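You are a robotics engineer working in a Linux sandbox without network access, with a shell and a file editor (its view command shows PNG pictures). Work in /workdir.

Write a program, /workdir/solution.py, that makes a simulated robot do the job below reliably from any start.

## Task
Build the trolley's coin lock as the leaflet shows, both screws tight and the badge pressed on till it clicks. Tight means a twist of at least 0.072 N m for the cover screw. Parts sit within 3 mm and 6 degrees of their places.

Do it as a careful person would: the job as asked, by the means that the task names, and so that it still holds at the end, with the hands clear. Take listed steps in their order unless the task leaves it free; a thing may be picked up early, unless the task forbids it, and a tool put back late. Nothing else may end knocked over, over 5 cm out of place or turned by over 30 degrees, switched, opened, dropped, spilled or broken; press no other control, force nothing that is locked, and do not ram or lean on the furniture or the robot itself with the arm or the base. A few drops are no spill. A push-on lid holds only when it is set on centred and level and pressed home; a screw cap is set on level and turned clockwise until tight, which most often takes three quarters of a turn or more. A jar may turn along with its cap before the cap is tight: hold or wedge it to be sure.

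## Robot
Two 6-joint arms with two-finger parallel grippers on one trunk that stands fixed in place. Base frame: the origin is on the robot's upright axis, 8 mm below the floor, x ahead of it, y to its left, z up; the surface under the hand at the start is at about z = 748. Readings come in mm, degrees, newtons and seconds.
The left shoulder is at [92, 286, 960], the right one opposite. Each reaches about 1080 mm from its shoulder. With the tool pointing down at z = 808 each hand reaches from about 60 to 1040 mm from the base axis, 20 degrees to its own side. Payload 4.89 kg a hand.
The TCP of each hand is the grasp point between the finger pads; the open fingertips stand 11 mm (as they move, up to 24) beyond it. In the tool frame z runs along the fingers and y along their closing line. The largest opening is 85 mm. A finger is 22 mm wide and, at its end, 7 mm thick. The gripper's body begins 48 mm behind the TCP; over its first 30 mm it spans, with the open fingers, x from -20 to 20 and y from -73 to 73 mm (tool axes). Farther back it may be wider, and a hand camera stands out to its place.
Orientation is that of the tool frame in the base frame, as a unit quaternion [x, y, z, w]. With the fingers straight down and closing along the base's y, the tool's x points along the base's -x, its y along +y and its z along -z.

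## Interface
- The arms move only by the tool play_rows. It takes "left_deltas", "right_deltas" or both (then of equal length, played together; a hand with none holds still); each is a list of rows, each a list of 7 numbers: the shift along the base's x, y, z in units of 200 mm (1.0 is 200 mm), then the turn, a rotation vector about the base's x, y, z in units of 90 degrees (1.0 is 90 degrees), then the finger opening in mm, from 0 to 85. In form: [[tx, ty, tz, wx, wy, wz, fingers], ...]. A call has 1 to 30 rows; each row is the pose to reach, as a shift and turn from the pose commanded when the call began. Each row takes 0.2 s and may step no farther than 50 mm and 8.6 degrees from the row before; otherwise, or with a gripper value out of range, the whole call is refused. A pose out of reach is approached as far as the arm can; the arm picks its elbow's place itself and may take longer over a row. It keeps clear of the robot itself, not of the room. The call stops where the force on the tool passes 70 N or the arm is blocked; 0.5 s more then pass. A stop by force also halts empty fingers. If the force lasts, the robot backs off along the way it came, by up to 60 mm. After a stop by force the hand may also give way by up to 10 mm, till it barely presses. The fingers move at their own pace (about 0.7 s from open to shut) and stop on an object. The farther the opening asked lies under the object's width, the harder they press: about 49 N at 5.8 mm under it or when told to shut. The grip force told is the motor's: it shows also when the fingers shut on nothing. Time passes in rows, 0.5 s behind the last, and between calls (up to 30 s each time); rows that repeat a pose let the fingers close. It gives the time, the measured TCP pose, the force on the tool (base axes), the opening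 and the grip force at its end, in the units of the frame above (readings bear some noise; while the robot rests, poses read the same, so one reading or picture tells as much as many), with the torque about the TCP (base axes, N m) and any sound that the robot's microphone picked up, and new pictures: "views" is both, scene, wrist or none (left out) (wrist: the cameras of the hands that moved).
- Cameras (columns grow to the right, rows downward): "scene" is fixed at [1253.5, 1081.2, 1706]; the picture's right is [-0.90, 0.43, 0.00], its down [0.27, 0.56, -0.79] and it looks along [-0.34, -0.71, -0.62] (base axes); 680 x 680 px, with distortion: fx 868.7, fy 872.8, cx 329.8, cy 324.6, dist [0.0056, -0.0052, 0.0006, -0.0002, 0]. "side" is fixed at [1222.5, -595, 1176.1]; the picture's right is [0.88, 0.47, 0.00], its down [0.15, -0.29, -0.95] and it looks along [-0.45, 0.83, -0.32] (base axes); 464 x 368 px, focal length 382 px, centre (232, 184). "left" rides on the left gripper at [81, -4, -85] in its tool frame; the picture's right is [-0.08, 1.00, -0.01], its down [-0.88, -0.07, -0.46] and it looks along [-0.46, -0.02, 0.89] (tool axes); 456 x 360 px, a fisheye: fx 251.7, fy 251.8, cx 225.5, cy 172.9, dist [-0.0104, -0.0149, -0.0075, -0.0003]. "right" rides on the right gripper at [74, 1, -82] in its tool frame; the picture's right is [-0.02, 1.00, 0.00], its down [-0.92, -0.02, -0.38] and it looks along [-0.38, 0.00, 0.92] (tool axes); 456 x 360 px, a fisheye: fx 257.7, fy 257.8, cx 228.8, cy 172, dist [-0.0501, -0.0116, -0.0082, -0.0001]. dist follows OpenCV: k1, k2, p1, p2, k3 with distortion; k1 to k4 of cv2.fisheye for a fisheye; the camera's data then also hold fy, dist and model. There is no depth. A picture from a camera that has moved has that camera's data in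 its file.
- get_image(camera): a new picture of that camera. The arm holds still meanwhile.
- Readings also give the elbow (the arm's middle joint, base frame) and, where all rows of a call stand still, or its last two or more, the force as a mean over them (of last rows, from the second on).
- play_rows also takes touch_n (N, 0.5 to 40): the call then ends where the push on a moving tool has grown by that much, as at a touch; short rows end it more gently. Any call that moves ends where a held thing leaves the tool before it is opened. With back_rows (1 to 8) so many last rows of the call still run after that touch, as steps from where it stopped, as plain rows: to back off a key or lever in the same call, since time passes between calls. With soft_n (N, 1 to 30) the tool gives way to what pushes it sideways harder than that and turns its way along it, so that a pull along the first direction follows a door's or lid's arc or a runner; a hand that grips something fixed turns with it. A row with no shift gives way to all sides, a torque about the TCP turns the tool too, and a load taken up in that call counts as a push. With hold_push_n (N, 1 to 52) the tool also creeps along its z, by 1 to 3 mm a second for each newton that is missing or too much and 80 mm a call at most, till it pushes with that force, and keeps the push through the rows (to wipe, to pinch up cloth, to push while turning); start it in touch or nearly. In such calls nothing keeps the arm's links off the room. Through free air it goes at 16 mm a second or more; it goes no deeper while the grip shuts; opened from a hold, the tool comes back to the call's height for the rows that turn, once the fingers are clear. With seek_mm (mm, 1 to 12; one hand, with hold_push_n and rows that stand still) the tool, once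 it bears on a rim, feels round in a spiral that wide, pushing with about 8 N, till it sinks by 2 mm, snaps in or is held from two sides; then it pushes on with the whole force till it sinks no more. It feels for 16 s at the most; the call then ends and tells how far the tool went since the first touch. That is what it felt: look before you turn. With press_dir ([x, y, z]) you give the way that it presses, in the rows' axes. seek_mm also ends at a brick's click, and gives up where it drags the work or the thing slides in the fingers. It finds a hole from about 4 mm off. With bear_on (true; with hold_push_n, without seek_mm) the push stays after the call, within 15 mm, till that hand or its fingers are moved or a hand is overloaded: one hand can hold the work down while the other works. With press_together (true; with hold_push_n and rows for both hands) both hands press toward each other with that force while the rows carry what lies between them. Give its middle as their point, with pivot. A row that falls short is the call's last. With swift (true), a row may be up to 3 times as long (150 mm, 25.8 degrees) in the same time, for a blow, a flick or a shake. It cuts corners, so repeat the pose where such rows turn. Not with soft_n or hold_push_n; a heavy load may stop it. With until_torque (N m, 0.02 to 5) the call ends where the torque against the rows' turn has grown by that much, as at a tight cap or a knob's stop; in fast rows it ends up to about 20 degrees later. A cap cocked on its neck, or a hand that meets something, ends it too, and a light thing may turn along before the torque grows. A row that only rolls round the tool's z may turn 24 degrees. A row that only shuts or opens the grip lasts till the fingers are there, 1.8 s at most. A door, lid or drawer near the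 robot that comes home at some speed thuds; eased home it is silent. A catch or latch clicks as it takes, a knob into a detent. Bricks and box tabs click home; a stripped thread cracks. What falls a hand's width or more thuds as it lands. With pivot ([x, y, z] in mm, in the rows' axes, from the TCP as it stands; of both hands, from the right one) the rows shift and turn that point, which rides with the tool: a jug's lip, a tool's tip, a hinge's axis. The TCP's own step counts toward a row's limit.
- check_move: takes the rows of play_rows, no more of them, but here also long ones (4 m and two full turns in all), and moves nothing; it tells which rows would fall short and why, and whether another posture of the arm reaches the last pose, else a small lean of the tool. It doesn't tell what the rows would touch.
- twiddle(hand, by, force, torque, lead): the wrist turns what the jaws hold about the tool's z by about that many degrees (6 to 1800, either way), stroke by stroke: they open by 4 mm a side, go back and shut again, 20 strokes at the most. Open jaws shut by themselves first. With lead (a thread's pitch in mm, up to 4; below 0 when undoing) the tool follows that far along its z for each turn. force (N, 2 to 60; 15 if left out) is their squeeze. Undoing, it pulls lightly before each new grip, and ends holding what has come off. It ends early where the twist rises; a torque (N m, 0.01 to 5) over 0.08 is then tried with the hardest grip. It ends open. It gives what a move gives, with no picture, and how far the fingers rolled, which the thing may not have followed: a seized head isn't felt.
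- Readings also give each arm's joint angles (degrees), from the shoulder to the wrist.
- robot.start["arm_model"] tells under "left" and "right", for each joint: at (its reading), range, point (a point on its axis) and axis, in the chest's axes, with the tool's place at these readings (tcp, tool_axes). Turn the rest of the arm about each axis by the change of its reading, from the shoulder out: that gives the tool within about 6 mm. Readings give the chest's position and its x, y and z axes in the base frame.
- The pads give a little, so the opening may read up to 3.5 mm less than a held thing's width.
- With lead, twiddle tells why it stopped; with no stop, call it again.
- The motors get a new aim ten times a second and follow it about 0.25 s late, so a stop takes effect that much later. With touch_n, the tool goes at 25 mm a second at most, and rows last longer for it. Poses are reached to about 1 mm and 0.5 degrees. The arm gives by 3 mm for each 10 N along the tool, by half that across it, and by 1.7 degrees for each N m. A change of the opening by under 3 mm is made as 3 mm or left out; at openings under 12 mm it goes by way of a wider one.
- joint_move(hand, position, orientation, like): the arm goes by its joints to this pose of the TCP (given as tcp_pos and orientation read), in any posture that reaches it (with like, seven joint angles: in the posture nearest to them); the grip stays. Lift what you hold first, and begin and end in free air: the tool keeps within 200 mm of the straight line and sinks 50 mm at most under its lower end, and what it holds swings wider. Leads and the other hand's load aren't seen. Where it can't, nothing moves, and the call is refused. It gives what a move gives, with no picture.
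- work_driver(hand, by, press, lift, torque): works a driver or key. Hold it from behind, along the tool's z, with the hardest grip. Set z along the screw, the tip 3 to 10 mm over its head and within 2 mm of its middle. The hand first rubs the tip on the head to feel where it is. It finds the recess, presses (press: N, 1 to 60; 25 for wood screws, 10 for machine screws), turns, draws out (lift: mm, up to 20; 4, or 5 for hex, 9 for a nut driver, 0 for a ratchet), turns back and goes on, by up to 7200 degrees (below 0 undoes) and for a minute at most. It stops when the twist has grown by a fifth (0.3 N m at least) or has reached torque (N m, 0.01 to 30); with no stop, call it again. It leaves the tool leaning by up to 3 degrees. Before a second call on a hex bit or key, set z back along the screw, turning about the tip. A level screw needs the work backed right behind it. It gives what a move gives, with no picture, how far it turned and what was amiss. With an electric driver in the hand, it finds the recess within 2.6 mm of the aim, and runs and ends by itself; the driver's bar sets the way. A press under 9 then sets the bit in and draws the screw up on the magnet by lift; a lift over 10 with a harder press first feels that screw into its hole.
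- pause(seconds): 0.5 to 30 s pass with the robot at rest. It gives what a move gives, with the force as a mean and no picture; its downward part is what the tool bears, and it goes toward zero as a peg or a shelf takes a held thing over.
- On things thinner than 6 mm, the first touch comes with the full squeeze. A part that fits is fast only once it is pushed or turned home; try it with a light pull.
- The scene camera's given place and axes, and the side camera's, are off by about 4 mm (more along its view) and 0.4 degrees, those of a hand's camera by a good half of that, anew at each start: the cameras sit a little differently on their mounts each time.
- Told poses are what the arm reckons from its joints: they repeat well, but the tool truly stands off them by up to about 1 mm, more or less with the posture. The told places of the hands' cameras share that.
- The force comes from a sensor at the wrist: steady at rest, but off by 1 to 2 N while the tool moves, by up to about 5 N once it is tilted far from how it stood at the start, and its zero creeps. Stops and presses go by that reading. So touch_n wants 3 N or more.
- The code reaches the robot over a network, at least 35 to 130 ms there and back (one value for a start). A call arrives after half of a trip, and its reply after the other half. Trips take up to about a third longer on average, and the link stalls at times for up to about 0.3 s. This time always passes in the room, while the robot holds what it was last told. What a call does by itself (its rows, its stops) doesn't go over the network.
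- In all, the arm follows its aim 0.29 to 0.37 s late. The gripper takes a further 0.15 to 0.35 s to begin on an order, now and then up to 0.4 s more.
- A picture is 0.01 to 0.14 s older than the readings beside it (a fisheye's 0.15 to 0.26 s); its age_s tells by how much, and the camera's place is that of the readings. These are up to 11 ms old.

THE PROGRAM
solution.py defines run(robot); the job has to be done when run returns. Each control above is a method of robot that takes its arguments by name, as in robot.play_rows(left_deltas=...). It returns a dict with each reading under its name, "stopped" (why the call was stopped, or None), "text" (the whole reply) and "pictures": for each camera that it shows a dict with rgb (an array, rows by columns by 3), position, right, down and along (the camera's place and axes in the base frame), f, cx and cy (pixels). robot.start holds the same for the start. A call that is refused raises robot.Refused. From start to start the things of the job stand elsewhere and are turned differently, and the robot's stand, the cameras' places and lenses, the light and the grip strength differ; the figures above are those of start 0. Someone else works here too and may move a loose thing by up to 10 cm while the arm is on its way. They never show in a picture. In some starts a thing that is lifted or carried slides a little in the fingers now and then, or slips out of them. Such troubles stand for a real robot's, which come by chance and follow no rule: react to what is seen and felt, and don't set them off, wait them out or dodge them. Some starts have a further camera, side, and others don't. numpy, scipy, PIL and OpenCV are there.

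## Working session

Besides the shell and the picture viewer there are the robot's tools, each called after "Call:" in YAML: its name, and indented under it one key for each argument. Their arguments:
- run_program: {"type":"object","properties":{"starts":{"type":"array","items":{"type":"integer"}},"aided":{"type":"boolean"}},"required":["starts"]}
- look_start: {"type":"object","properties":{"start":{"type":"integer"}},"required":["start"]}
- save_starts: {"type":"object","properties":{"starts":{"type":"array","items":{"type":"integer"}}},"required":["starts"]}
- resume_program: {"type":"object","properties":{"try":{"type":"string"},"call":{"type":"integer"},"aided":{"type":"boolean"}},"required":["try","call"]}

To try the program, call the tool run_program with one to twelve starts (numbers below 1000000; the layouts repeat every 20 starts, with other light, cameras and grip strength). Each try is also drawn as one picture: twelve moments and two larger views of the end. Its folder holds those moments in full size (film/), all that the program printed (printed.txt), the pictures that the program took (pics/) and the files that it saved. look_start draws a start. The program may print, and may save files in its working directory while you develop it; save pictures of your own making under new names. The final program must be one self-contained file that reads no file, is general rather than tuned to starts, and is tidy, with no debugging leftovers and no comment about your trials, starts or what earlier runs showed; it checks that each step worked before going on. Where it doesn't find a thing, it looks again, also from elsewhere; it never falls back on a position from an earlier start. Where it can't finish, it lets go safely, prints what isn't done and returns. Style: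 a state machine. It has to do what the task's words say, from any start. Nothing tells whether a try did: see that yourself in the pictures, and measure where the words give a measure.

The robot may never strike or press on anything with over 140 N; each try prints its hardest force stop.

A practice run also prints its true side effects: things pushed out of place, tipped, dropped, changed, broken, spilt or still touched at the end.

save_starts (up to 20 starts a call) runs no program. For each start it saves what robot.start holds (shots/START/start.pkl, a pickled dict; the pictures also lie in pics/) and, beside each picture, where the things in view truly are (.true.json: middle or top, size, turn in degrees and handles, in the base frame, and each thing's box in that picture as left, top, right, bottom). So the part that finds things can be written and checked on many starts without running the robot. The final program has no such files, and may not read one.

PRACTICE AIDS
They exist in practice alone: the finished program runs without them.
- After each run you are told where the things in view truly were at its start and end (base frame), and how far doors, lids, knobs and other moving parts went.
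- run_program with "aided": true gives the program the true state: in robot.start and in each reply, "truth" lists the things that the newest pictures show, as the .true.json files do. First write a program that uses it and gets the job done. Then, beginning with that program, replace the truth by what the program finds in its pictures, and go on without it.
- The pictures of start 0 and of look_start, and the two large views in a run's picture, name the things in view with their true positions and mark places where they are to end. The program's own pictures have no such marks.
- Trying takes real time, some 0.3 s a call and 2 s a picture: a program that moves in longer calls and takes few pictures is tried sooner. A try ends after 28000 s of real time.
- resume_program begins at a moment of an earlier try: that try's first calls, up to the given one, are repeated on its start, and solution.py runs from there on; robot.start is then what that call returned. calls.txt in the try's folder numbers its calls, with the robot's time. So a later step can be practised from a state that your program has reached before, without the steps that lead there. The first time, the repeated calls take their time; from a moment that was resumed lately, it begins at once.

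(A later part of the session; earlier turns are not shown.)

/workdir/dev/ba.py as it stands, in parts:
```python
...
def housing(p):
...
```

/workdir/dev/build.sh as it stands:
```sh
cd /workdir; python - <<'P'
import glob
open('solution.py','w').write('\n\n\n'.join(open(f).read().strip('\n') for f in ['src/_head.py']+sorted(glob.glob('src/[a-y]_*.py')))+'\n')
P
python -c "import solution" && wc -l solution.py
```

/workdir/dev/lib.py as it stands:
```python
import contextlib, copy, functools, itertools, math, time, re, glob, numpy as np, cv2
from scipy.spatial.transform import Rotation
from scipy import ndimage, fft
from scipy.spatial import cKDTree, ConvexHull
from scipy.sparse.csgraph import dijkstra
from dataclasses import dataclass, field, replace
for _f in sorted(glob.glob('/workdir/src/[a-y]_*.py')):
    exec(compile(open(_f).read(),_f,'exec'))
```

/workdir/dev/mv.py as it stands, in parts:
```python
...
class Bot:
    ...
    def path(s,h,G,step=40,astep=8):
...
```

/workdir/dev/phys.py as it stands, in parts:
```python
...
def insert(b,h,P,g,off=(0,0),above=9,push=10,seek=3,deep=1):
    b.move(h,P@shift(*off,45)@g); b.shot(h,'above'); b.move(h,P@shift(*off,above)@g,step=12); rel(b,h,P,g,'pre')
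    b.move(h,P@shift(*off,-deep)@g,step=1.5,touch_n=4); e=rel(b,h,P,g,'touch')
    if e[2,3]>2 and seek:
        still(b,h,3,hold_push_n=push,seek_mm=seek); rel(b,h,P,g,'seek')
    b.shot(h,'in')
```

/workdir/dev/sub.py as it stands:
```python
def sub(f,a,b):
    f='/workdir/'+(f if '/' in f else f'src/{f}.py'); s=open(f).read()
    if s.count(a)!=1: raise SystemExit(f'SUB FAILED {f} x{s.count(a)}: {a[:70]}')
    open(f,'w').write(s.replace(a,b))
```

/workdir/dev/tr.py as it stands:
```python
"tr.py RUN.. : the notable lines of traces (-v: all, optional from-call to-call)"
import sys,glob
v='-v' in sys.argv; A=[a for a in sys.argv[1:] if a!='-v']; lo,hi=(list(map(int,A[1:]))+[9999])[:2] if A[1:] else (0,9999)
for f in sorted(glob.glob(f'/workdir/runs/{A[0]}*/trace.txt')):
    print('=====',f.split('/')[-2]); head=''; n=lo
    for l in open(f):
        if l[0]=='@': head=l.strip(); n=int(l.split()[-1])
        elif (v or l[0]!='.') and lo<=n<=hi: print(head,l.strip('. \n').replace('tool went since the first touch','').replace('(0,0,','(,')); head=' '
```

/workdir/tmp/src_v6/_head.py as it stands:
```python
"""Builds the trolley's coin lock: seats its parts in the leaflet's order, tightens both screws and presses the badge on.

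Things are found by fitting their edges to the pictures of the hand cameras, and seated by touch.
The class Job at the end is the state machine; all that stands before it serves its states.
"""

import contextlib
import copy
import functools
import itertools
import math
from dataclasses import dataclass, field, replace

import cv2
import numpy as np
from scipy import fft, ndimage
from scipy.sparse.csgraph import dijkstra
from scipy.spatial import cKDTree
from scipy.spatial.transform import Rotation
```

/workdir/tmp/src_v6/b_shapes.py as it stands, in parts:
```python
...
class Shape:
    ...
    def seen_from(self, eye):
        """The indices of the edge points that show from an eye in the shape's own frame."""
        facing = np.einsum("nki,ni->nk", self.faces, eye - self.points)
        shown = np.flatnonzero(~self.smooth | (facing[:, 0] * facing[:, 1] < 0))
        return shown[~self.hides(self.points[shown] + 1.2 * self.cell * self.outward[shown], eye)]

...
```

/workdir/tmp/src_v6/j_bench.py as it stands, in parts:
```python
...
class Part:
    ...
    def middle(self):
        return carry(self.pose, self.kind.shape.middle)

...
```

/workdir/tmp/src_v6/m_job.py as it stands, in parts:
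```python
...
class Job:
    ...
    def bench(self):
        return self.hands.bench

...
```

```bash
cd /workdir && cat src/e_things.py src/f_room.py
```

```text
# ---------------------------------------------------------------------------
# The things of the job. A part's frame is the one it has in the lock:
# x toward the drawer, z up, with the origin on its underside.
# ---------------------------------------------------------------------------

SIDES = (1, -1)
FLOOR_HEIGHT = 60.0
POCKET_DEPTH = 5.0


def rounded_square(half, radius):
    angles = np.radians([90 * k + a for k in range(4) for a in np.linspace(1, 89, 5)])
    ring = np.stack([np.cos(angles), np.sin(angles)], 1)
    return np.sign(ring) * (half - radius) + radius * ring


HOUSING = Shape(
    [solid(oblong(0, 0, 124.8, 66.8), -12.8, 0)]
    + [solid(box(x0, x1, side * y, side * 33.4), 0, 3.5)
       for side in SIDES for x0, x1, y in ((-62.4, 62.4, 29.4), (-62.4, -58.4, 7), (58.4, 62.4, 17))]
    + [solid(disc(-2, side * 12.5, 4), 0, 14) for side in SIDES]
    + [hollow(oblong(17, side * 20, 5.1, 5.1), -9, 0) for side in SIDES]
    + [hollow(oblong(*pocket), -POCKET_DEPTH, 0) for pocket in (
        (-44, 0, 12.8, 16.8), (-12, 0, 36.8, 10.8), (33, 0, 36.8, 18.8), (-24, 21.2, 8.6, 8.6), (-24, -21.2, 8.6, 8.6))])
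HANDLE = [((-14, -82, -44), (14, 82, -16)), ((-22, -24, -48), (22, 24, -12)),
          *[((-x, side * 81, -60), (x, side * 114, z)) for side in SIDES for x, z in ((20, -11), (42, -55))]]
ANCHOR = Shape([solid(oblong(0, 0, 12, 16), 0, 15), solid(box(-19.7, -5, -3.8, 3.8), 5.5, 9.5),
                solid(disc(-24, 0, 13), 7.2, 7.8), hollow(disc(-24, 0, 6.5), 7.2, 7.8)],
               tint=(-0.17, 0.41), vivid=True, bevel=0.35, spacing=1)
SLIDE = Shape([solid(oblong(0, 0, 36, 10), 0, 15)], [(oblong(x, 0, 2, 7.7), 15) for x in (-8, 8)], bevel=1.2, spacing=1)
BUFFER = Shape([solid(disc(0, 0, 8), 0, 16)], tint=(0.62, 0.26), vivid=True, rotund=True, bevel=1, spacing=1)
PAWL = Shape([solid(disc(0, 0, 12), 0, 10.4), solid([[0, -3.7], [0, 3.7], [-27, 3], [-30, 0], [-27, -3]], 0, 10.4),
              hollow(disc(0, 0, 4.6), 0, 10.4)], tint=(0.47, 0.45), vivid=True, bevel=0.3, spacing=1)
PLATE = Shape([solid(box(-30, -5.7, -15.4, 15.4), 0, 1.4), solid(oblong(0, 0, 11.4, 35.4), 0, 1.4),
               solid(box(-26, -2, -1, 1), 1.4, 9.5)] + [hollow(disc(0, side * 12.5, 5.6), 0, 1.4) for side in SIDES],
              spacing=1)
DRAWER = Shape([solid(oblong(0, 0, 36, 18), 0, 5), solid(box(-19.5, 41.1, -13.9, 13.9), 5, 14.6),
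                hollow(disc(26.1, 0, 24.5, 36), 12.5, 14.6)], tint=(0.61, 0.04), vivid=True)
COVER = Shape([solid(oblong(0, 0, 116, 58), 0, 24), hollow(oblong(0, 0, 110.8, 52.8), 0, 21.5),
               solid(oblong(-26, 0, 31.2, 41.3), 24, 27), hollow(oblong(-26, 0, 24.7, 34.6), 24, 27),
               hollow(box(50, 58, -15.7, 15.7), 0, 10.4), hollow(box(-58, -50, -5, 5), 0, 5)]
              + [solid(disc(17, side * 20, 9), 0, 22) for side in SIDES]
              + [hollow(disc(17, side * 20, 5.9), 0, 24) for side in SIDES], tint=(-0.38, -0.33), vivid=True)
SCREW = Shape([solid(disc(0, 0, 4.9), 1.5, 30), solid(disc(0, 0, 9), 30, 33)], bevel=0.7, spacing=1)
ARROW = np.array([[-8, -1.4], [0.4, -1.4], [0.4, -4.7], [8.6, 0], [0.4, 4.7], [0.4, 1.4], [-8, 1.4]]) + [0, 8.3]
BADGE = Shape([solid(oblong(0, 0, 24, 34), 0, 11)], [(disc(0, -5.8, 15.4), 11), (disc(0, -5.8, 11.5), 11), (ARROW, 11)],
              tint=(0.41, 0.48), vivid=True, bevel=0.7, spacing=1)
STRIP = Shape([solid(box(-15, 15, -20, 63), 0, 17), solid(box(-15, 15, 63, 155), 0, 7.8)]
              + [hollow(oblong(0, y, size, size), 3, 17) for y, size in ((0, 5.5), (45, 5.5), (90, 9.4), (135, 9.4))])
CROSS = np.concatenate([np.array([[5.2, -1.3], [5.2, 1.3], [1.3, 1.3]]) @ turn(z=-90 * k)[:2, :2] for k in range(4)])
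DRIVER = Shape([solid(rounded_square(20.4, 5), 116, 217.5), solid(disc(0, 0, 5), 4, 116)], [(CROSS, 220.7)],
               tint=(0.68, 0.03))
PAD = Shape([solid(np.r_[rounded_square(10.85, 4)[:10] - [0, 10.85], [[-10.85, -37], [10.85, -37]]], -3.25, 3.25)])
CARTON_TOPS = [Shape([solid(oblong(0, 0, length, width), -1, 0)], [(oblong(0, 0, length, 48), 0)], spacing=5, cell=2)
               for length in (188, 200, 212) for width in (143, 156)]
LEAFLET_SLOPE = turn(y=60)


def leaflet_shape(width):
    return Shape([solid(box(-0.707 * width, 0, -width / 2, width / 2), -1, 0)], spacing=6, cell=2)
# ---------------------------------------------------------------------------
# The gripper's bulk, the obstacles, and routes between them
# ---------------------------------------------------------------------------

PAD_HALF_WIDTH = 11.0
WIDEST = 85.0
LINK_MARGIN = 7.0
REACH_MARGIN = 4.0


def fingertip(opening):
    """How far the fingertips stand beyond the TCP."""
    return math.sqrt(57.5**2 - (opening / 2 - 5.5) ** 2) - 33


def lowest_tip(tool, opening):
    """The middle of the fingertips' lowest edge."""
    corners = carry(tool, np.insert(oblong(0, 0, 2 * PAD_HALF_WIDTH, opening + 15), 2, fingertip(opening), 1))
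    return corners[corners[:, 2] < corners[:, 2].min() + 0.01].mean(0)


def gripper_balls(opening, camera):
    """Rows of x, y, z and radius, in the tool's frame, that cover the gripper and its camera."""
    gap, tip = opening / 2, fingertip(opening)
    finger = [(x, gap + y, tip - 1, 1) for x in np.linspace(-10, 10, 6) for y in (1, 6.5)]
    finger += [(x, gap + 3.7, tip - back, 4.5) for x in (-7, 7) for back in (6, 12, 19, 27, 35)]
    finger += [(x, gap + 9, tip - back, 4.5) for x in (-4, 4) for back in (9, 17, 26, 35)]
    finger += [(x, y, z, 11) for x in (-6, 6) for y, z in np.linspace((gap + 19, tip - 49), (58 + gap / 10, -84), 5)]
    finger += [(x, gap + 8, tip - 46, 9) for x in (-11, 11)] + [(0, 24, -70, 26), (0, 30, -95, 28)]
    body = [(0, 0, -70, 26), (-43, 0, -95, 23), (-43, 0, -110, 23), (50, 0, -108, 20), (*(camera + [5, 0, -13]), 25)]
    return np.array(finger + [(x, -y, z, radius) for x, y, z, radius in finger] + body)


def crate(pose, low, high):
    """An obstacle: a box given by two corners in a pose's frame."""
    low, high = np.asarray(low, float), np.asarray(high, float)
    return inverse(pose @ shift(*(low + high) / 2)), np.abs(high - low) / 2


def crates_for(shape, pose, margin=0.0):
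    return [crate(pose, np.r_[outline.min(0), low] - margin, np.r_[outline.max(0), high] + margin)
            for outline, low, high, adds in shape.prisms if adds]


def gaps_to(crates, centres, radii, enough=40.0):
    """For each of N sets of balls, the smallest gap to any of the boxes."""
    gaps = np.full(len(centres), enough)
    middles = centres.mean(1)
    spans = (norm(centres - middles[:, None]) + radii).max(1)
    for into, half in crates:
        near = norm(np.maximum(np.abs(carry(into, middles)) - half, 0)) < spans + enough
        outside = np.abs(carry(into, centres[near])) - half
        distance = norm(np.maximum(outside, 0)) + np.minimum(outside.max(-1), 0)
        gaps[near] = np.minimum(gaps[near], (distance - radii).min(1))
    return gaps


def clearances(linkage, tools, balls, crates):
    """For each tool pose, the gap that the arm and the balls on its tool leave; below zero it is unfit."""
    tools = np.asarray(tools).reshape(-1, 4, 4)
    spare, _, centres, radii = linkage.solve(tools)
    gaps = np.where(spare < REACH_MARGIN, spare - REACH_MARGIN - 100, 100.0)
    fit_so_far = gaps > 0
    gaps[fit_so_far] = gaps_to(crates, centres[fit_so_far], radii + LINK_MARGIN)
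    fit_so_far = gaps > -30
    riders = np.einsum("nij,bj->nbi", tools[fit_so_far, :3, :3], balls[:, :3]) + tools[fit_so_far, None, :3, 3]
    gaps[fit_so_far] = np.minimum(gaps[fit_so_far], gaps_to(crates, riders, balls[:, 3]))
    for pose in linkage.shunned:
        gaps[norm((tools - pose)[:, :3, 3]) + 200 * norm((tools - pose)[:, :3, 2]) < 35] -= 50
    return gaps


STANCE_WEIGHTS = np.array([1, 1, 1, 1.7, 4, 4])


def find_route(linkage, start, goal, balls, crates):
    """Stances that lead from one tool pose to another clear of the crates, or None."""
    ends = np.array([linkage.stance(start), linkage.stance(goal)])
    end_gaps = clearances(linkage, [start, goal], balls, crates)
    nodes = [*ends]
    for end in ends:
        inward = unit(linkage.base[:2] - end[:2])
        for rise, back, yaw, lean in itertools.product((0, 30, 70, 130, 200, 300), (-50, 0, 35, 100, 220), ends[:, 3], (1, 0)):
            nodes.append(np.r_[end[:2] + back * inward, min(end[2] + rise, max(end[2], 1180)), yaw, lean * end[4:]])
    nodes = np.r_[ends, np.unique(np.round(nodes[2:]), axis=0)]
    node_gaps = np.r_[np.inf, np.inf, clearances(linkage, tool_poses(nodes[2:]), balls, crates)]
    lengths = norm((nodes[:, None] - nodes) * STANCE_WEIGHTS)

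    @functools.cache
    def passable(a, b, margin):
        stances = np.linspace(nodes[a], nodes[b], 2 + int(lengths[a, b] / 10))
        to_ends = norm((stances[:, None] - ends) * STANCE_WEIGHTS)
        needed = np.minimum(margin, (end_gaps - 1.5 + 0.15 * np.maximum(to_ends - 30, 0)).min(1))
        return all((clearances(linkage, tool_poses(stances[pick]), balls, crates) >= needed[pick]).all()
                   for pick in (slice(1, None, 4), slice(None)))

    for margin in (15, 6, 0):
        free = node_gaps >= margin
        costs = (lengths + 60) * np.outer(free, free)
        for _ in range(400):
            before = dijkstra(costs, indices=1, return_predecessors=True)[1]
            if before[0] < 0:
                break
            route = [0]
            while route[-1] != 1:
                route.append(before[route[-1]])
            shut = next((leg for leg in zip(route, route[1:]) if not passable(*leg, margin)), None)
            if shut is None:
                return nodes[route]
            costs[shut] = costs[shut[::-1]] = 0
            tolls = 12.0 * np.isin(np.arange(len(nodes)), shut)
            costs += (tolls + tolls[:, None]) * (costs > 0)
    return None


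def find_viewpoint(linkage, camera, target, distance, like, balls, crates, blinds):
    """A tool pose, oriented about like another, from which the camera looks past the blinds at a point; or None."""
    out, liked = unit(target[:2] - linkage.base[:2]), linkage.stance(like)
    heading = math.degrees(math.atan2(out[1], out[0]))
    stances = np.array([liked] + [(0, 0, 0, heading + yaw, lean * out[1], -lean * out[0])
                                  for yaw in range(-170, 171, 17) for lean in (-12, 0, 10, 20, 30, 40)])
    turns, found = tool_poses(stances)[:, :3, :3], []
    for angles, stretch in itertools.product([(0, -5), (0, -20), (0, -35), (38, -18), (-38, -18)], (1, 1.25, 1.6)):
        ray, tools = turn(*angles)[:3, 2], tool_poses(stances)
        tools[:, :3, 3] = target - turns @ (camera + ray * distance * stretch)
        gaps = clearances(linkage, tools, balls, crates)
        hidden = hidden_by(blinds, (tools[:, :3, 3] + turns @ camera)[:, None], target + np.insert(around(9), 2, 2, 1))
        costs = (np.degrees(np.arccos(np.clip(-turns[:, 2] @ ray, -1, 1))) + 60 * (stretch - 1) + np.maximum(0, 10 - gaps)
                 + 0.3 * np.abs(stances[:, 3] - liked[3]) + 0.6 * norm(stances[:, 4:] - liked[4:]) + 120 * hidden.mean(1))
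        found += list(zip(costs[gaps > 2], tools[gaps > 2]))
    return min(found, key=lambda entry: entry[0], default=(0, None))[1]
```

```bash
cd /workdir && ls runs | tail -30 && python dev/tr.py 043_start143 | grep -v rummage | cut -c1-170 | tail -70
```

```text
038_start122
038_start123
038_start124
038_start125
038_start127
038_start128
038_start129
038_start130
038_start131
038_start133
039_start123
039_start128
039_start135
039_start139
039_start141
040_start135
041_start135
042_start135
043_start130
043_start134
043_start136
043_start137
043_start138
043_start140
043_start142
043_start143
043_start144
043_start145
043_start146
043_start147
===== 043_start143
@approach anchor 38 #18 confirm chain anchor 0.00 GONE (-2.6,-0.5,0)
@approach anchor 56 take right cost 94 [1054 -195  776   -9   -5  -30] (0, 0, 9) w 18.6/16 F 40.8 closer 0
@set_down anchor 66 #27 load 0.61 CH (0.1,0.2,0.4)(0,0.7,-16.8) true(0.3,-0.1,0.3)y-1t0
@seat buffer 147 #46 load 0.69 CH (0,0.1,2.5)(2.3,-1.1,0) true(1.5,-0.2,-0.9)y30t1
@approach drawer 216 take right cost 130 [ 981  -27  773 -129   42  -34] (-8, 0, 10) w 35.7/28 F 49.4 closer 0
@set_down drawer 227 #66 load 0.38  (-0.2,-0.1,1.6)(-0.1,0,-16.8) true(0.3,6.2,0)y-22t0
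@approach cover 255 #74 confirm lock cover 0.55  (0.1,0,-0.2)
@approach screw 275 #78 confirm cover screw 0.54  (-0.9,1.7,0)
@inspect screw 292 #82 sits False 0.60 0.74 (2.1,1.2,-2.7)(1.0,-2.5,0) true(0.7,0.7,0.3)y3t0
  TROUBLE the cover screw doesn't sit in its place
@approach screw 295 drag left -121 0 [803  56 860   0   0   0] (54.4,65.3)
@look_again screw 305 #85 confirm cover screw 0.09 GONE (3.2,-1.6,0)
@inspect screw 343 #105 sits True 0.53 0.62 (,0) true(-0.1,0.6,-0.1)y-16t0
@seat screw 356 #108 load 0.53 CH (-0.3,0.2,-0.1)(2.9,0.2,0) true(0.9,0.2,0.2)y-0t1
  lower (-0.8,-0.5,25.0) F (-0.8,0,1.3)
  lower (-0.3,-0.3,25.1) F (-0.2,-0.4,1.9)
@finish  428 END calls 430 pics 122 t 1033 real 1367
```

```bash
cd /workdir && cat dev/tracer.py && cat dev/res.sh && cat dev/chk.py && cat dev/lint.py
```

```text
"""runs the production job with logging: trace.txt (detail), log.pkl (pictures), fits.pkl"""
import lib,pickle,os,time,traceback,builtins
from lib import *
np.set_printoptions(suppress=True,precision=1,linewidth=200)
F=None; LOG=[]; FITS=[]; N=[0]; LAST={}; T0=time.time()
def tr(*a): print(*a,file=F,flush=True)
def vb(show,*a): tr(('' if show else '.')+a[0],*a[1:])
def f1(v): return '('+','.join(f'{x:.1f}'.replace('-0.0','0').replace('0.0','0') if abs(x)<.05 else f'{x:.1f}' for x in v)+')'
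def d6(e): return f1(e[:3,3])+(f1(rotation_of(e)) if norm(rotation_of(e))>1 else '')
SKIP=r'(time_s|left_|right_|chest|taken|hardest press|stops so far|(left|right) joints allow|stopped in row.*as much as was asked|mean force|.*sank and bears again)'
JOB=None; WAT={}
def watch():
    h=JOB and JOB.hands
    if not h or not h.load or 'truth' not in LAST: WAT.clear(); return
    T=shift(*LAST[h.arm.hand+'_tcp_pos']); T[:3,:3]=Rotation.from_quat(LAST[h.arm.hand+'_orientation']).as_matrix(); k=h.load.kind
    c=[t for t in LAST['truth'] if t['name'] in(k.name,'electric cross '+k.name)]
    if not c: return
    t=min(c,key=lambda t:norm(t['centre']-T[:3,3])); p=carry(inverse(T),t['centre']); ti=t.get('tilt',0)
    if 'p' not in WAT: WAT.update(p=p,t=ti)
    elif norm(p-WAT['p'])>2.5: vb(3.5<norm(p-WAT['p'])<25,'  SLID',N[0],f1(p-WAT['p']),'tilt',WAT['t'],ti); WAT.update(p=p,t=ti)
class Rec:
    def __init__(s,r): s.r=r; s.start=r.start; s.Refused=r.Refused; LAST.update(r.start)
    def __getattr__(s,n):
        if n.startswith('__'): raise AttributeError(n)
        f=getattr(s.r,n)
        def g(**k):
            N[0]+=1; r=f(**k); LAST.update(r)
            for l in r['text'].split('\n'):
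                if not re.match(SKIP,l): vb(not re.match('turned|stopped: the twist|the (left|right) tool went|heard: (click|snap)$',l),'    >',l.split('; the commanded')[0][:330])
            watch()
            if n=='get_image':
                p=r['pictures'][k['camera']]; LOG.append(dict(tag=LAST.get('tag'),call=N[0],cam=k['camera'],pic=p,read={a:b for a,b in LAST.items() if a not in('pictures','arm_model','text')}))
            return r
        return g
def wrapm(cls,name,fn):
    old=getattr(cls,name); setattr(cls,name,functools.wraps(old)(lambda s,*a,**k:fn(old,s,*a,**k)))
_fit=lib.fit; SUP=[]
def fit2(shape,guess,views,spread,reaches=(4,3,2,1.5),blinds=(),pivot=None):
    r=_fit(shape,guess,views,spread,reaches,blinds,pivot)
    if len(reaches)>2: SUP.append(r)
    return r
lib.fit=fit2
def name(sh): return next((k for k,v in vars(lib).items() if v is sh),None)
def rec(sh,T,views,what): FITS.extend(dict(view=v.idx,cam=v.pose,shape=name(sh),pose=T,what=what) for v in views)
def tru(kind,T,frame):
    m=carry(T,kind.shape.middle); c=[t for t in LAST.get('truth',[]) if t['name']==kind.name or t['name']=='electric cross '+kind.name]
    if kind is SCREWDRIVER: m=carry(T,[0,0,48.5]); c=[t for t in LAST.get('truth',[]) if t['name'].endswith('shaft')]
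    if not c: return ''
    t=min(c,key=lambda t:norm(t['centre']-m)); return 'true'+f1((t['centre']-m)@frame[:3,:3])+f"y{wrap(t.get('yaw',0)-90-yaw_of(T),180):.0f}t{t.get('tilt')}"
def pl(old,s,poses,**k):
    r=old(s,poses,**k); e=inverse(s.aim)@s.tool
    if not k and (norm(e[:3,3])>1.4 or norm(rotation_of(e))>1): vb(norm(e[:3,3])>3 and LAST['tag'][:6]!='finish','  miss',N[0],d6(e),f1(s.reading('force')))
    return r
wrapm(Arm,'play',pl)
def look(old,s): v=old(s); v.idx=len(LOG)-1; return v
wrapm(Arm,'look',look)
def mh(old,s,views,*a):
    H=s.housing; r=old(s,views,*a); vb(SUP[-1][1]<.5 or norm((H-s.housing)[:3,3])>1.6,f'  #{views[-1].idx} housing {SUP[-1][1]:.2f}',d6(inverse(H)@s.housing)); rec(HOUSING,s.housing,views,'housing'); return r
wrapm(Bench,'measure_housing',mh)
def cf(old,s,part,views,*a):
    P=part.pose; r=old(s,part,views,*a)
    if part is JOB.part or not r: (not r or SUP[-1][1]<.55) and tr(f'  #{views[-1].idx} confirm {part.kind.name} {SUP[-1][1]:.2f}','' if r else 'GONE',d6(inverse(P)@SUP[-1][0])); rec(part.kind.shape,SUP[-1][0],views[-1:],'confirm')
    return r
wrapm(Bench,'confirm',cf)
def se(old,s,views,*a):
    u=[p for p in s.loose() if not p.known]; r=old(s,views,*a); vb(len(u)<8 or not all(p.known for p in u),'  search',*[f'{p.kind.name.split()[-1]}'+(f'{p.middle[:2].round().astype(int)}{yaw_of(p.pose):.0f}/{tilt_of(p.pose):.0f}' if p.known else ' MISSING') for p in u])
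    for p in u:
        if p.known: rec(p.kind.shape,p.pose,views[-1:],'search')
    return r
wrapm(Bench,'search',se)
def ml(old,s,view):
    P=inverse(s.way.grasp); k=s.load.kind; old(s,view); pt=s.way.hold.point
    fr=level(*view.tool[:3,3],math.degrees(math.atan2(-view.tool[0,1],view.tool[1,1]))); G=inverse(fr)@view.tool@P; T,su=SUP[-1]; ch=not np.allclose(P,s.in_hand) and k is not SCREWDRIVER
    vb(ch or su<.45,f'  #{view.idx} load {su:.2f}','CH' if ch else '',f1(carry(T,pt)-carry(G,pt))+f1(rotation_of(T@inverse(G))),tru(k,view.tool@s.in_hand,fr)); rec(k.shape,view.tool@s.in_hand,[view],'load')
wrapm(Hands,'measure_load',ml)
def tk(old,s,part,way,*a):
    try: return old(s,part,way,*a)
    finally: vb(way.cost>60 or not s.load or abs(s.arm.width-way.hold.width)>1.2,f'  take {way.arm.hand} cost {way.cost:.0f}',way.arm.linkage.stance(way.start@way.grasp).round().astype(int),way.hold.point,f'w {s.arm.width if s.load else LAST["w"]:.1f}/{way.hold.width} F {s.arm.reading("finger_force")} closer {s.bench.closer}')
wrapm(Hands,'take',tk)
def gr(old,s,o): LAST['w']=s.width; return old(s,o)
wrapm(Arm,'grip',gr)
def dg(old,s,part,way):
    tr('  drag',way.arm.hand,round(way.cost),way.opening,way.arm.linkage.stance(way.start@way.grasp).round().astype(int),f1((way.goal-way.start)[:2,3])); return old(s,part,way)
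wrapm(Hands,'drag',dg)
def lo(old,s,goal,*a,**k):
    r=old(s,goal,*a,**k); LAST['goal']=goal; LAST['n']=N[0]; vb(r>6.5 or r<-1.9,'  lower',f1((s.arm.tool-goal)[:3,3]),'F',f1(s.arm.reading('force'))); return r
wrapm(Hands,'lower',lo)
def rl(old,s,*a,**k):
    if 'goal' in LAST and N[0]>LAST['n']: e=inverse(LAST['goal'])@s.arm.tool; vb(norm(e[:3,3])>2.8 or norm(s.arm.reading('force')[:2])>6,'  release',f1((s.arm.tool-LAST['goal'])[:3,3]),'F',f1(s.arm.reading('force')))
    return old(s,*a,**k)
wrapm(Hands,'release',rl)
def ru(old,s,part,views,m):
    r=sorted(old(s,part,views,m),key=lambda e:-e[1]); k=part.kind
    tr('  rummage',[v.idx for v in views],*[f'{me:.2f}@{carry(T,k.shape.middle).round().astype(int)}/{tilt_of(T):.0f}' for T,me in r[:3]],tru(k,r[0][0],np.eye(4)) if r else ''); r and rec(k.shape,r[0][0],views,'search'); return r
wrapm(Bench,'rummage',ru)
def si(old,s,part,goal,views):
    k=len(SUP); r=old(s,part,goal,views); e=inverse(goal)@part.pose
    vb(not r or norm(e[:3,3])>1.7 or norm(rotation_of(e))>2.5 or SUP[k][1]<.55,f'  #{views[-1].idx} sits {r}',*[f'{su:.2f}' for _,su in SUP[k:]],d6(e),tru(part.kind,goal,s.housing)); rec(part.kind.shape,part.pose,views,'inspect'); return r
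wrapm(Bench,'sits',si)
DROP={}; DS={}
def br(old,s,goal,*a):
    k=s.load.kind.name.split()[-1]; rng=DS.setdefault('rng',np.random.default_rng(int(abs(s.bench.housing[0,3])*1000)))
    DS['armed']=id(s.load) not in DS and rng.random()<DROP.get(k,0); DS[id(s.load)]=1
    return old(s,goal,*a)
wrapm(Hands,'bring',br)
def dp(old,s,poses,**k):
    if not DS.get('armed'): return old(s,poses,**k)
    DS['armed']=False; n=int(DS['rng'].integers(1,min(len(poses),25))); chunk=(list(poses)+[poses[-1]]*5)[:n+4]; back=inverse(s.aim)
    s.call('play_rows',**{s.hand+'_deltas':[np.r_[(p[:3,3]-s.aim[:3,3])/200,rotation_of(p@back)/90,s.opening if i<n else min(85,max(13,s.width+6))].tolist() for i,p in enumerate(chunk)]})
    s.call('pause',seconds=2); s.aim=s.tool; B=JOB.bench; kind=JOB.hands.load.kind
    c=[t for t in LAST.get('truth',[]) if t['name']==kind.name and not any(p.known and norm(p.middle-t['centre'])<4 for p in B.parts)]
    tr('  DROPPED at',f1(carry(inverse(B.housing),s.tool[:3,3]).round()),*[f"-> {carry(inverse(B.housing),t['centre']).round()} t{t.get('tilt')}" for t in c]); WAT.clear()
    raise Slipped('forced')
wrapm(Arm,'play',dp)
class P(pickle.Pickler):
    def persistent_id(s,o):
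        if isinstance(o,Rec): return 'robot'
        if isinstance(o,(Kind,Shape)): return name(o)
        if isinstance(o,dict) and 'time_s' in o: return 'readings'
def state(old,s,*a):
    n=old.__name__; k=s.steps[0][0].name if s.steps else ''; LAST['tag']=f'{n} {k}'
    if n not in('next_step','go_on'): tr(f'@{n} {k.split()[-1] if k else k} {N[0]}')
    if n in('go_on','plan'):
        with open(f'state{N[0]}.pkl','wb') as f: P(f).dump((s,n))
    part=s.part; seat=s.steps[0][1] if s.steps else None
    try: return old(s,*a)
    except Exception as e: vb(str(e)!='forced','  TROUBLE',str(e)[:110],*([] if isinstance(e,(Trouble,Hopeless)) else [traceback.format_exc()[-600:]])); raise
import inspect as _i
for n,f in list(vars(Job).items()):
    if _i.isfunction(f) and n not in('__init__','run','sighting') and not n.startswith('_'): wrapm(Job,n,state)
def main(robot,resume=None,body=None):
    global F,JOB
    F=open('trace.txt','w'); R=Rec(robot)
    try:
        if resume:
            rd=dict(robot.start)
            class U(pickle.Unpickler):
                def persistent_load(s,k): return R if k=='robot' else rd if k=='readings' else getattr(lib,k)
            JOB,n=U(open(resume,'rb')).load(); JOB.survey=getattr(JOB,n); N[0]=int(re.findall(r'state(\d+)',resume)[0])
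        else: JOB=Job(R)
        body(JOB) if body else JOB.run()
    finally:
        pickle.dump(LOG,open('log.pkl','wb')); pickle.dump(FITS,open('fits.pkl','wb')); tr(f'END calls {N[0]} pics {len(LOG)} t {LAST["time_s"]:.0f} real {time.time()-T0:.0f}')
cat > /workdir/solution.py <<X
import sys; sys.path.insert(0,'/workdir/dev')
import tracer${3:+,exp}
def run(robot): tracer.main(robot${1:+,'/workdir/runs/$1/state$2.pkl'}${3:+,exp.$3})
X
import sys; sys.path.insert(0,'/workdir/dev')
from world import *
def check(n):
    L=runlog(n); W=fullworld(int(n.split('start')[1])); th=[]
    last=[i for i,l in enumerate(L) if any(t['name']=='lock cover' and norm((t['centre']-W['housing'][:3,3])[:2])>8 for t in l['read'].get('truth',[]))][-1]
    for l in L[last-8:][::-1]: th+=[t for t in l['read'].get('truth',[])]
    c=[t for t in th if t['name']=='lock cover'][0]; z=min(t['foot_top_z'][0] for l in L[:17] for t in l['read']['truth'] if t['name']=='pawl'); H=shift(z=z-W['z'])@W['housing']; out=[]
    for k,seat in STEPS:
        m=carry(H@seat,k.shape.middle)-[0,0,5*(k is COVER_SCREW)]; t=next((t for t in th if t['name']==k.name and norm(t['centre']-m)<12),None)
        if t is None: out.append(f'{k.name} ABSENT'); continue
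        d=norm(t['centre']-m); y=0 if k.turns==ANY_WAY else wrap(t['yaw']-90-yaw_of(H),180 if 180 in k.turns else 360)
        if d>2.3 or abs(y)>2.6 or t.get('tilt',0)>2: out.append(f"{k.name} {d:.1f} y{y:.0f} t{t.get('tilt')}")
    return out
if __name__=='__main__':
    for d in sorted(glob.glob(f'/workdir/runs/{sys.argv[1]}*/log.pkl')):
        n=d.split('/')[-2]; print(n,*check(n) or ['ok'],sep=' | ')
import ast,builtins,symtable,re
src=open('/workdir/solution.py').read(); top=symtable.symtable(src,'s','exec'); G={s.get_name() for s in top.get_symbols() if s.is_assigned() or s.is_imported() or s.is_namespace()}
def walk(t):
    for s in t.get_symbols():
        n=s.get_name()
        if s.is_global() and s.is_referenced() and n not in G and not hasattr(builtins,n): print('undefined',n,t.get_name())
    for c in t.get_children(): walk(c)
walk(top)
names=G|{n.name for n in ast.walk(ast.parse(src)) if isinstance(n,ast.FunctionDef)}|set(re.findall(r'self\.(\w+)',src))
print('unused',[n for n in names if len(re.findall(r'\b'+n+r'\b',src))<2])
print('long',[i+1 for i,l in enumerate(src.split('\n')) if len(l)>125])
```

```bash
cd /workdir && python - <<'P'
import sys; sys.path.insert(0,'dev')
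from sub import sub
sub('j_bench',"            if astray[1] > support + 0.12:\n","            if astray[1] > support + 0.12 and (astray[0] - goal)[2, 3] > -1.5:\n")
sub('j_bench','''    def is_overhung(self, part):''','''    def is_down(self, part):
        """Whether a part is lower than the housing, and so neither in the lock nor on it."""
        return part.middle[2] < self.housing[2, 3] - POCKET_DEPTH

    def is_overhung(self, part):''')
sub('m_job',"self.part.middle[2] < bench.housing[2, 3] - POCKET_DEPTH and","bench.is_down(self.part) and")
sub('i_grasps','''        """A way to draw the part out into the open, or None."""
''','''        """A way to draw the part over the table out into the open, or None."""
        if not self.bench.is_down(self.part):
            return None
''')
sub('d_vsearch',"above, *around = [shape.seen_from(eye) for eye in eyes]","above, *aslant = [shape.seen_from(eye) for eye in eyes]")
sub('d_vsearch',"functools.reduce(np.intersect1d, around)","functools.reduce(np.intersect1d, aslant)")
P
sh dev/build.sh; python dev/lint.py; sh dev/res.sh; cat solution.py
```

```text
2219 solution.py
unused []
long [471, 794, 1163, 1250, 1330, 1339, 1488, 1662, 1872, 2009, 2019]
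import sys; sys.path.insert(0,'/workdir/dev')
import tracer
def run(robot): tracer.main(robot)
```

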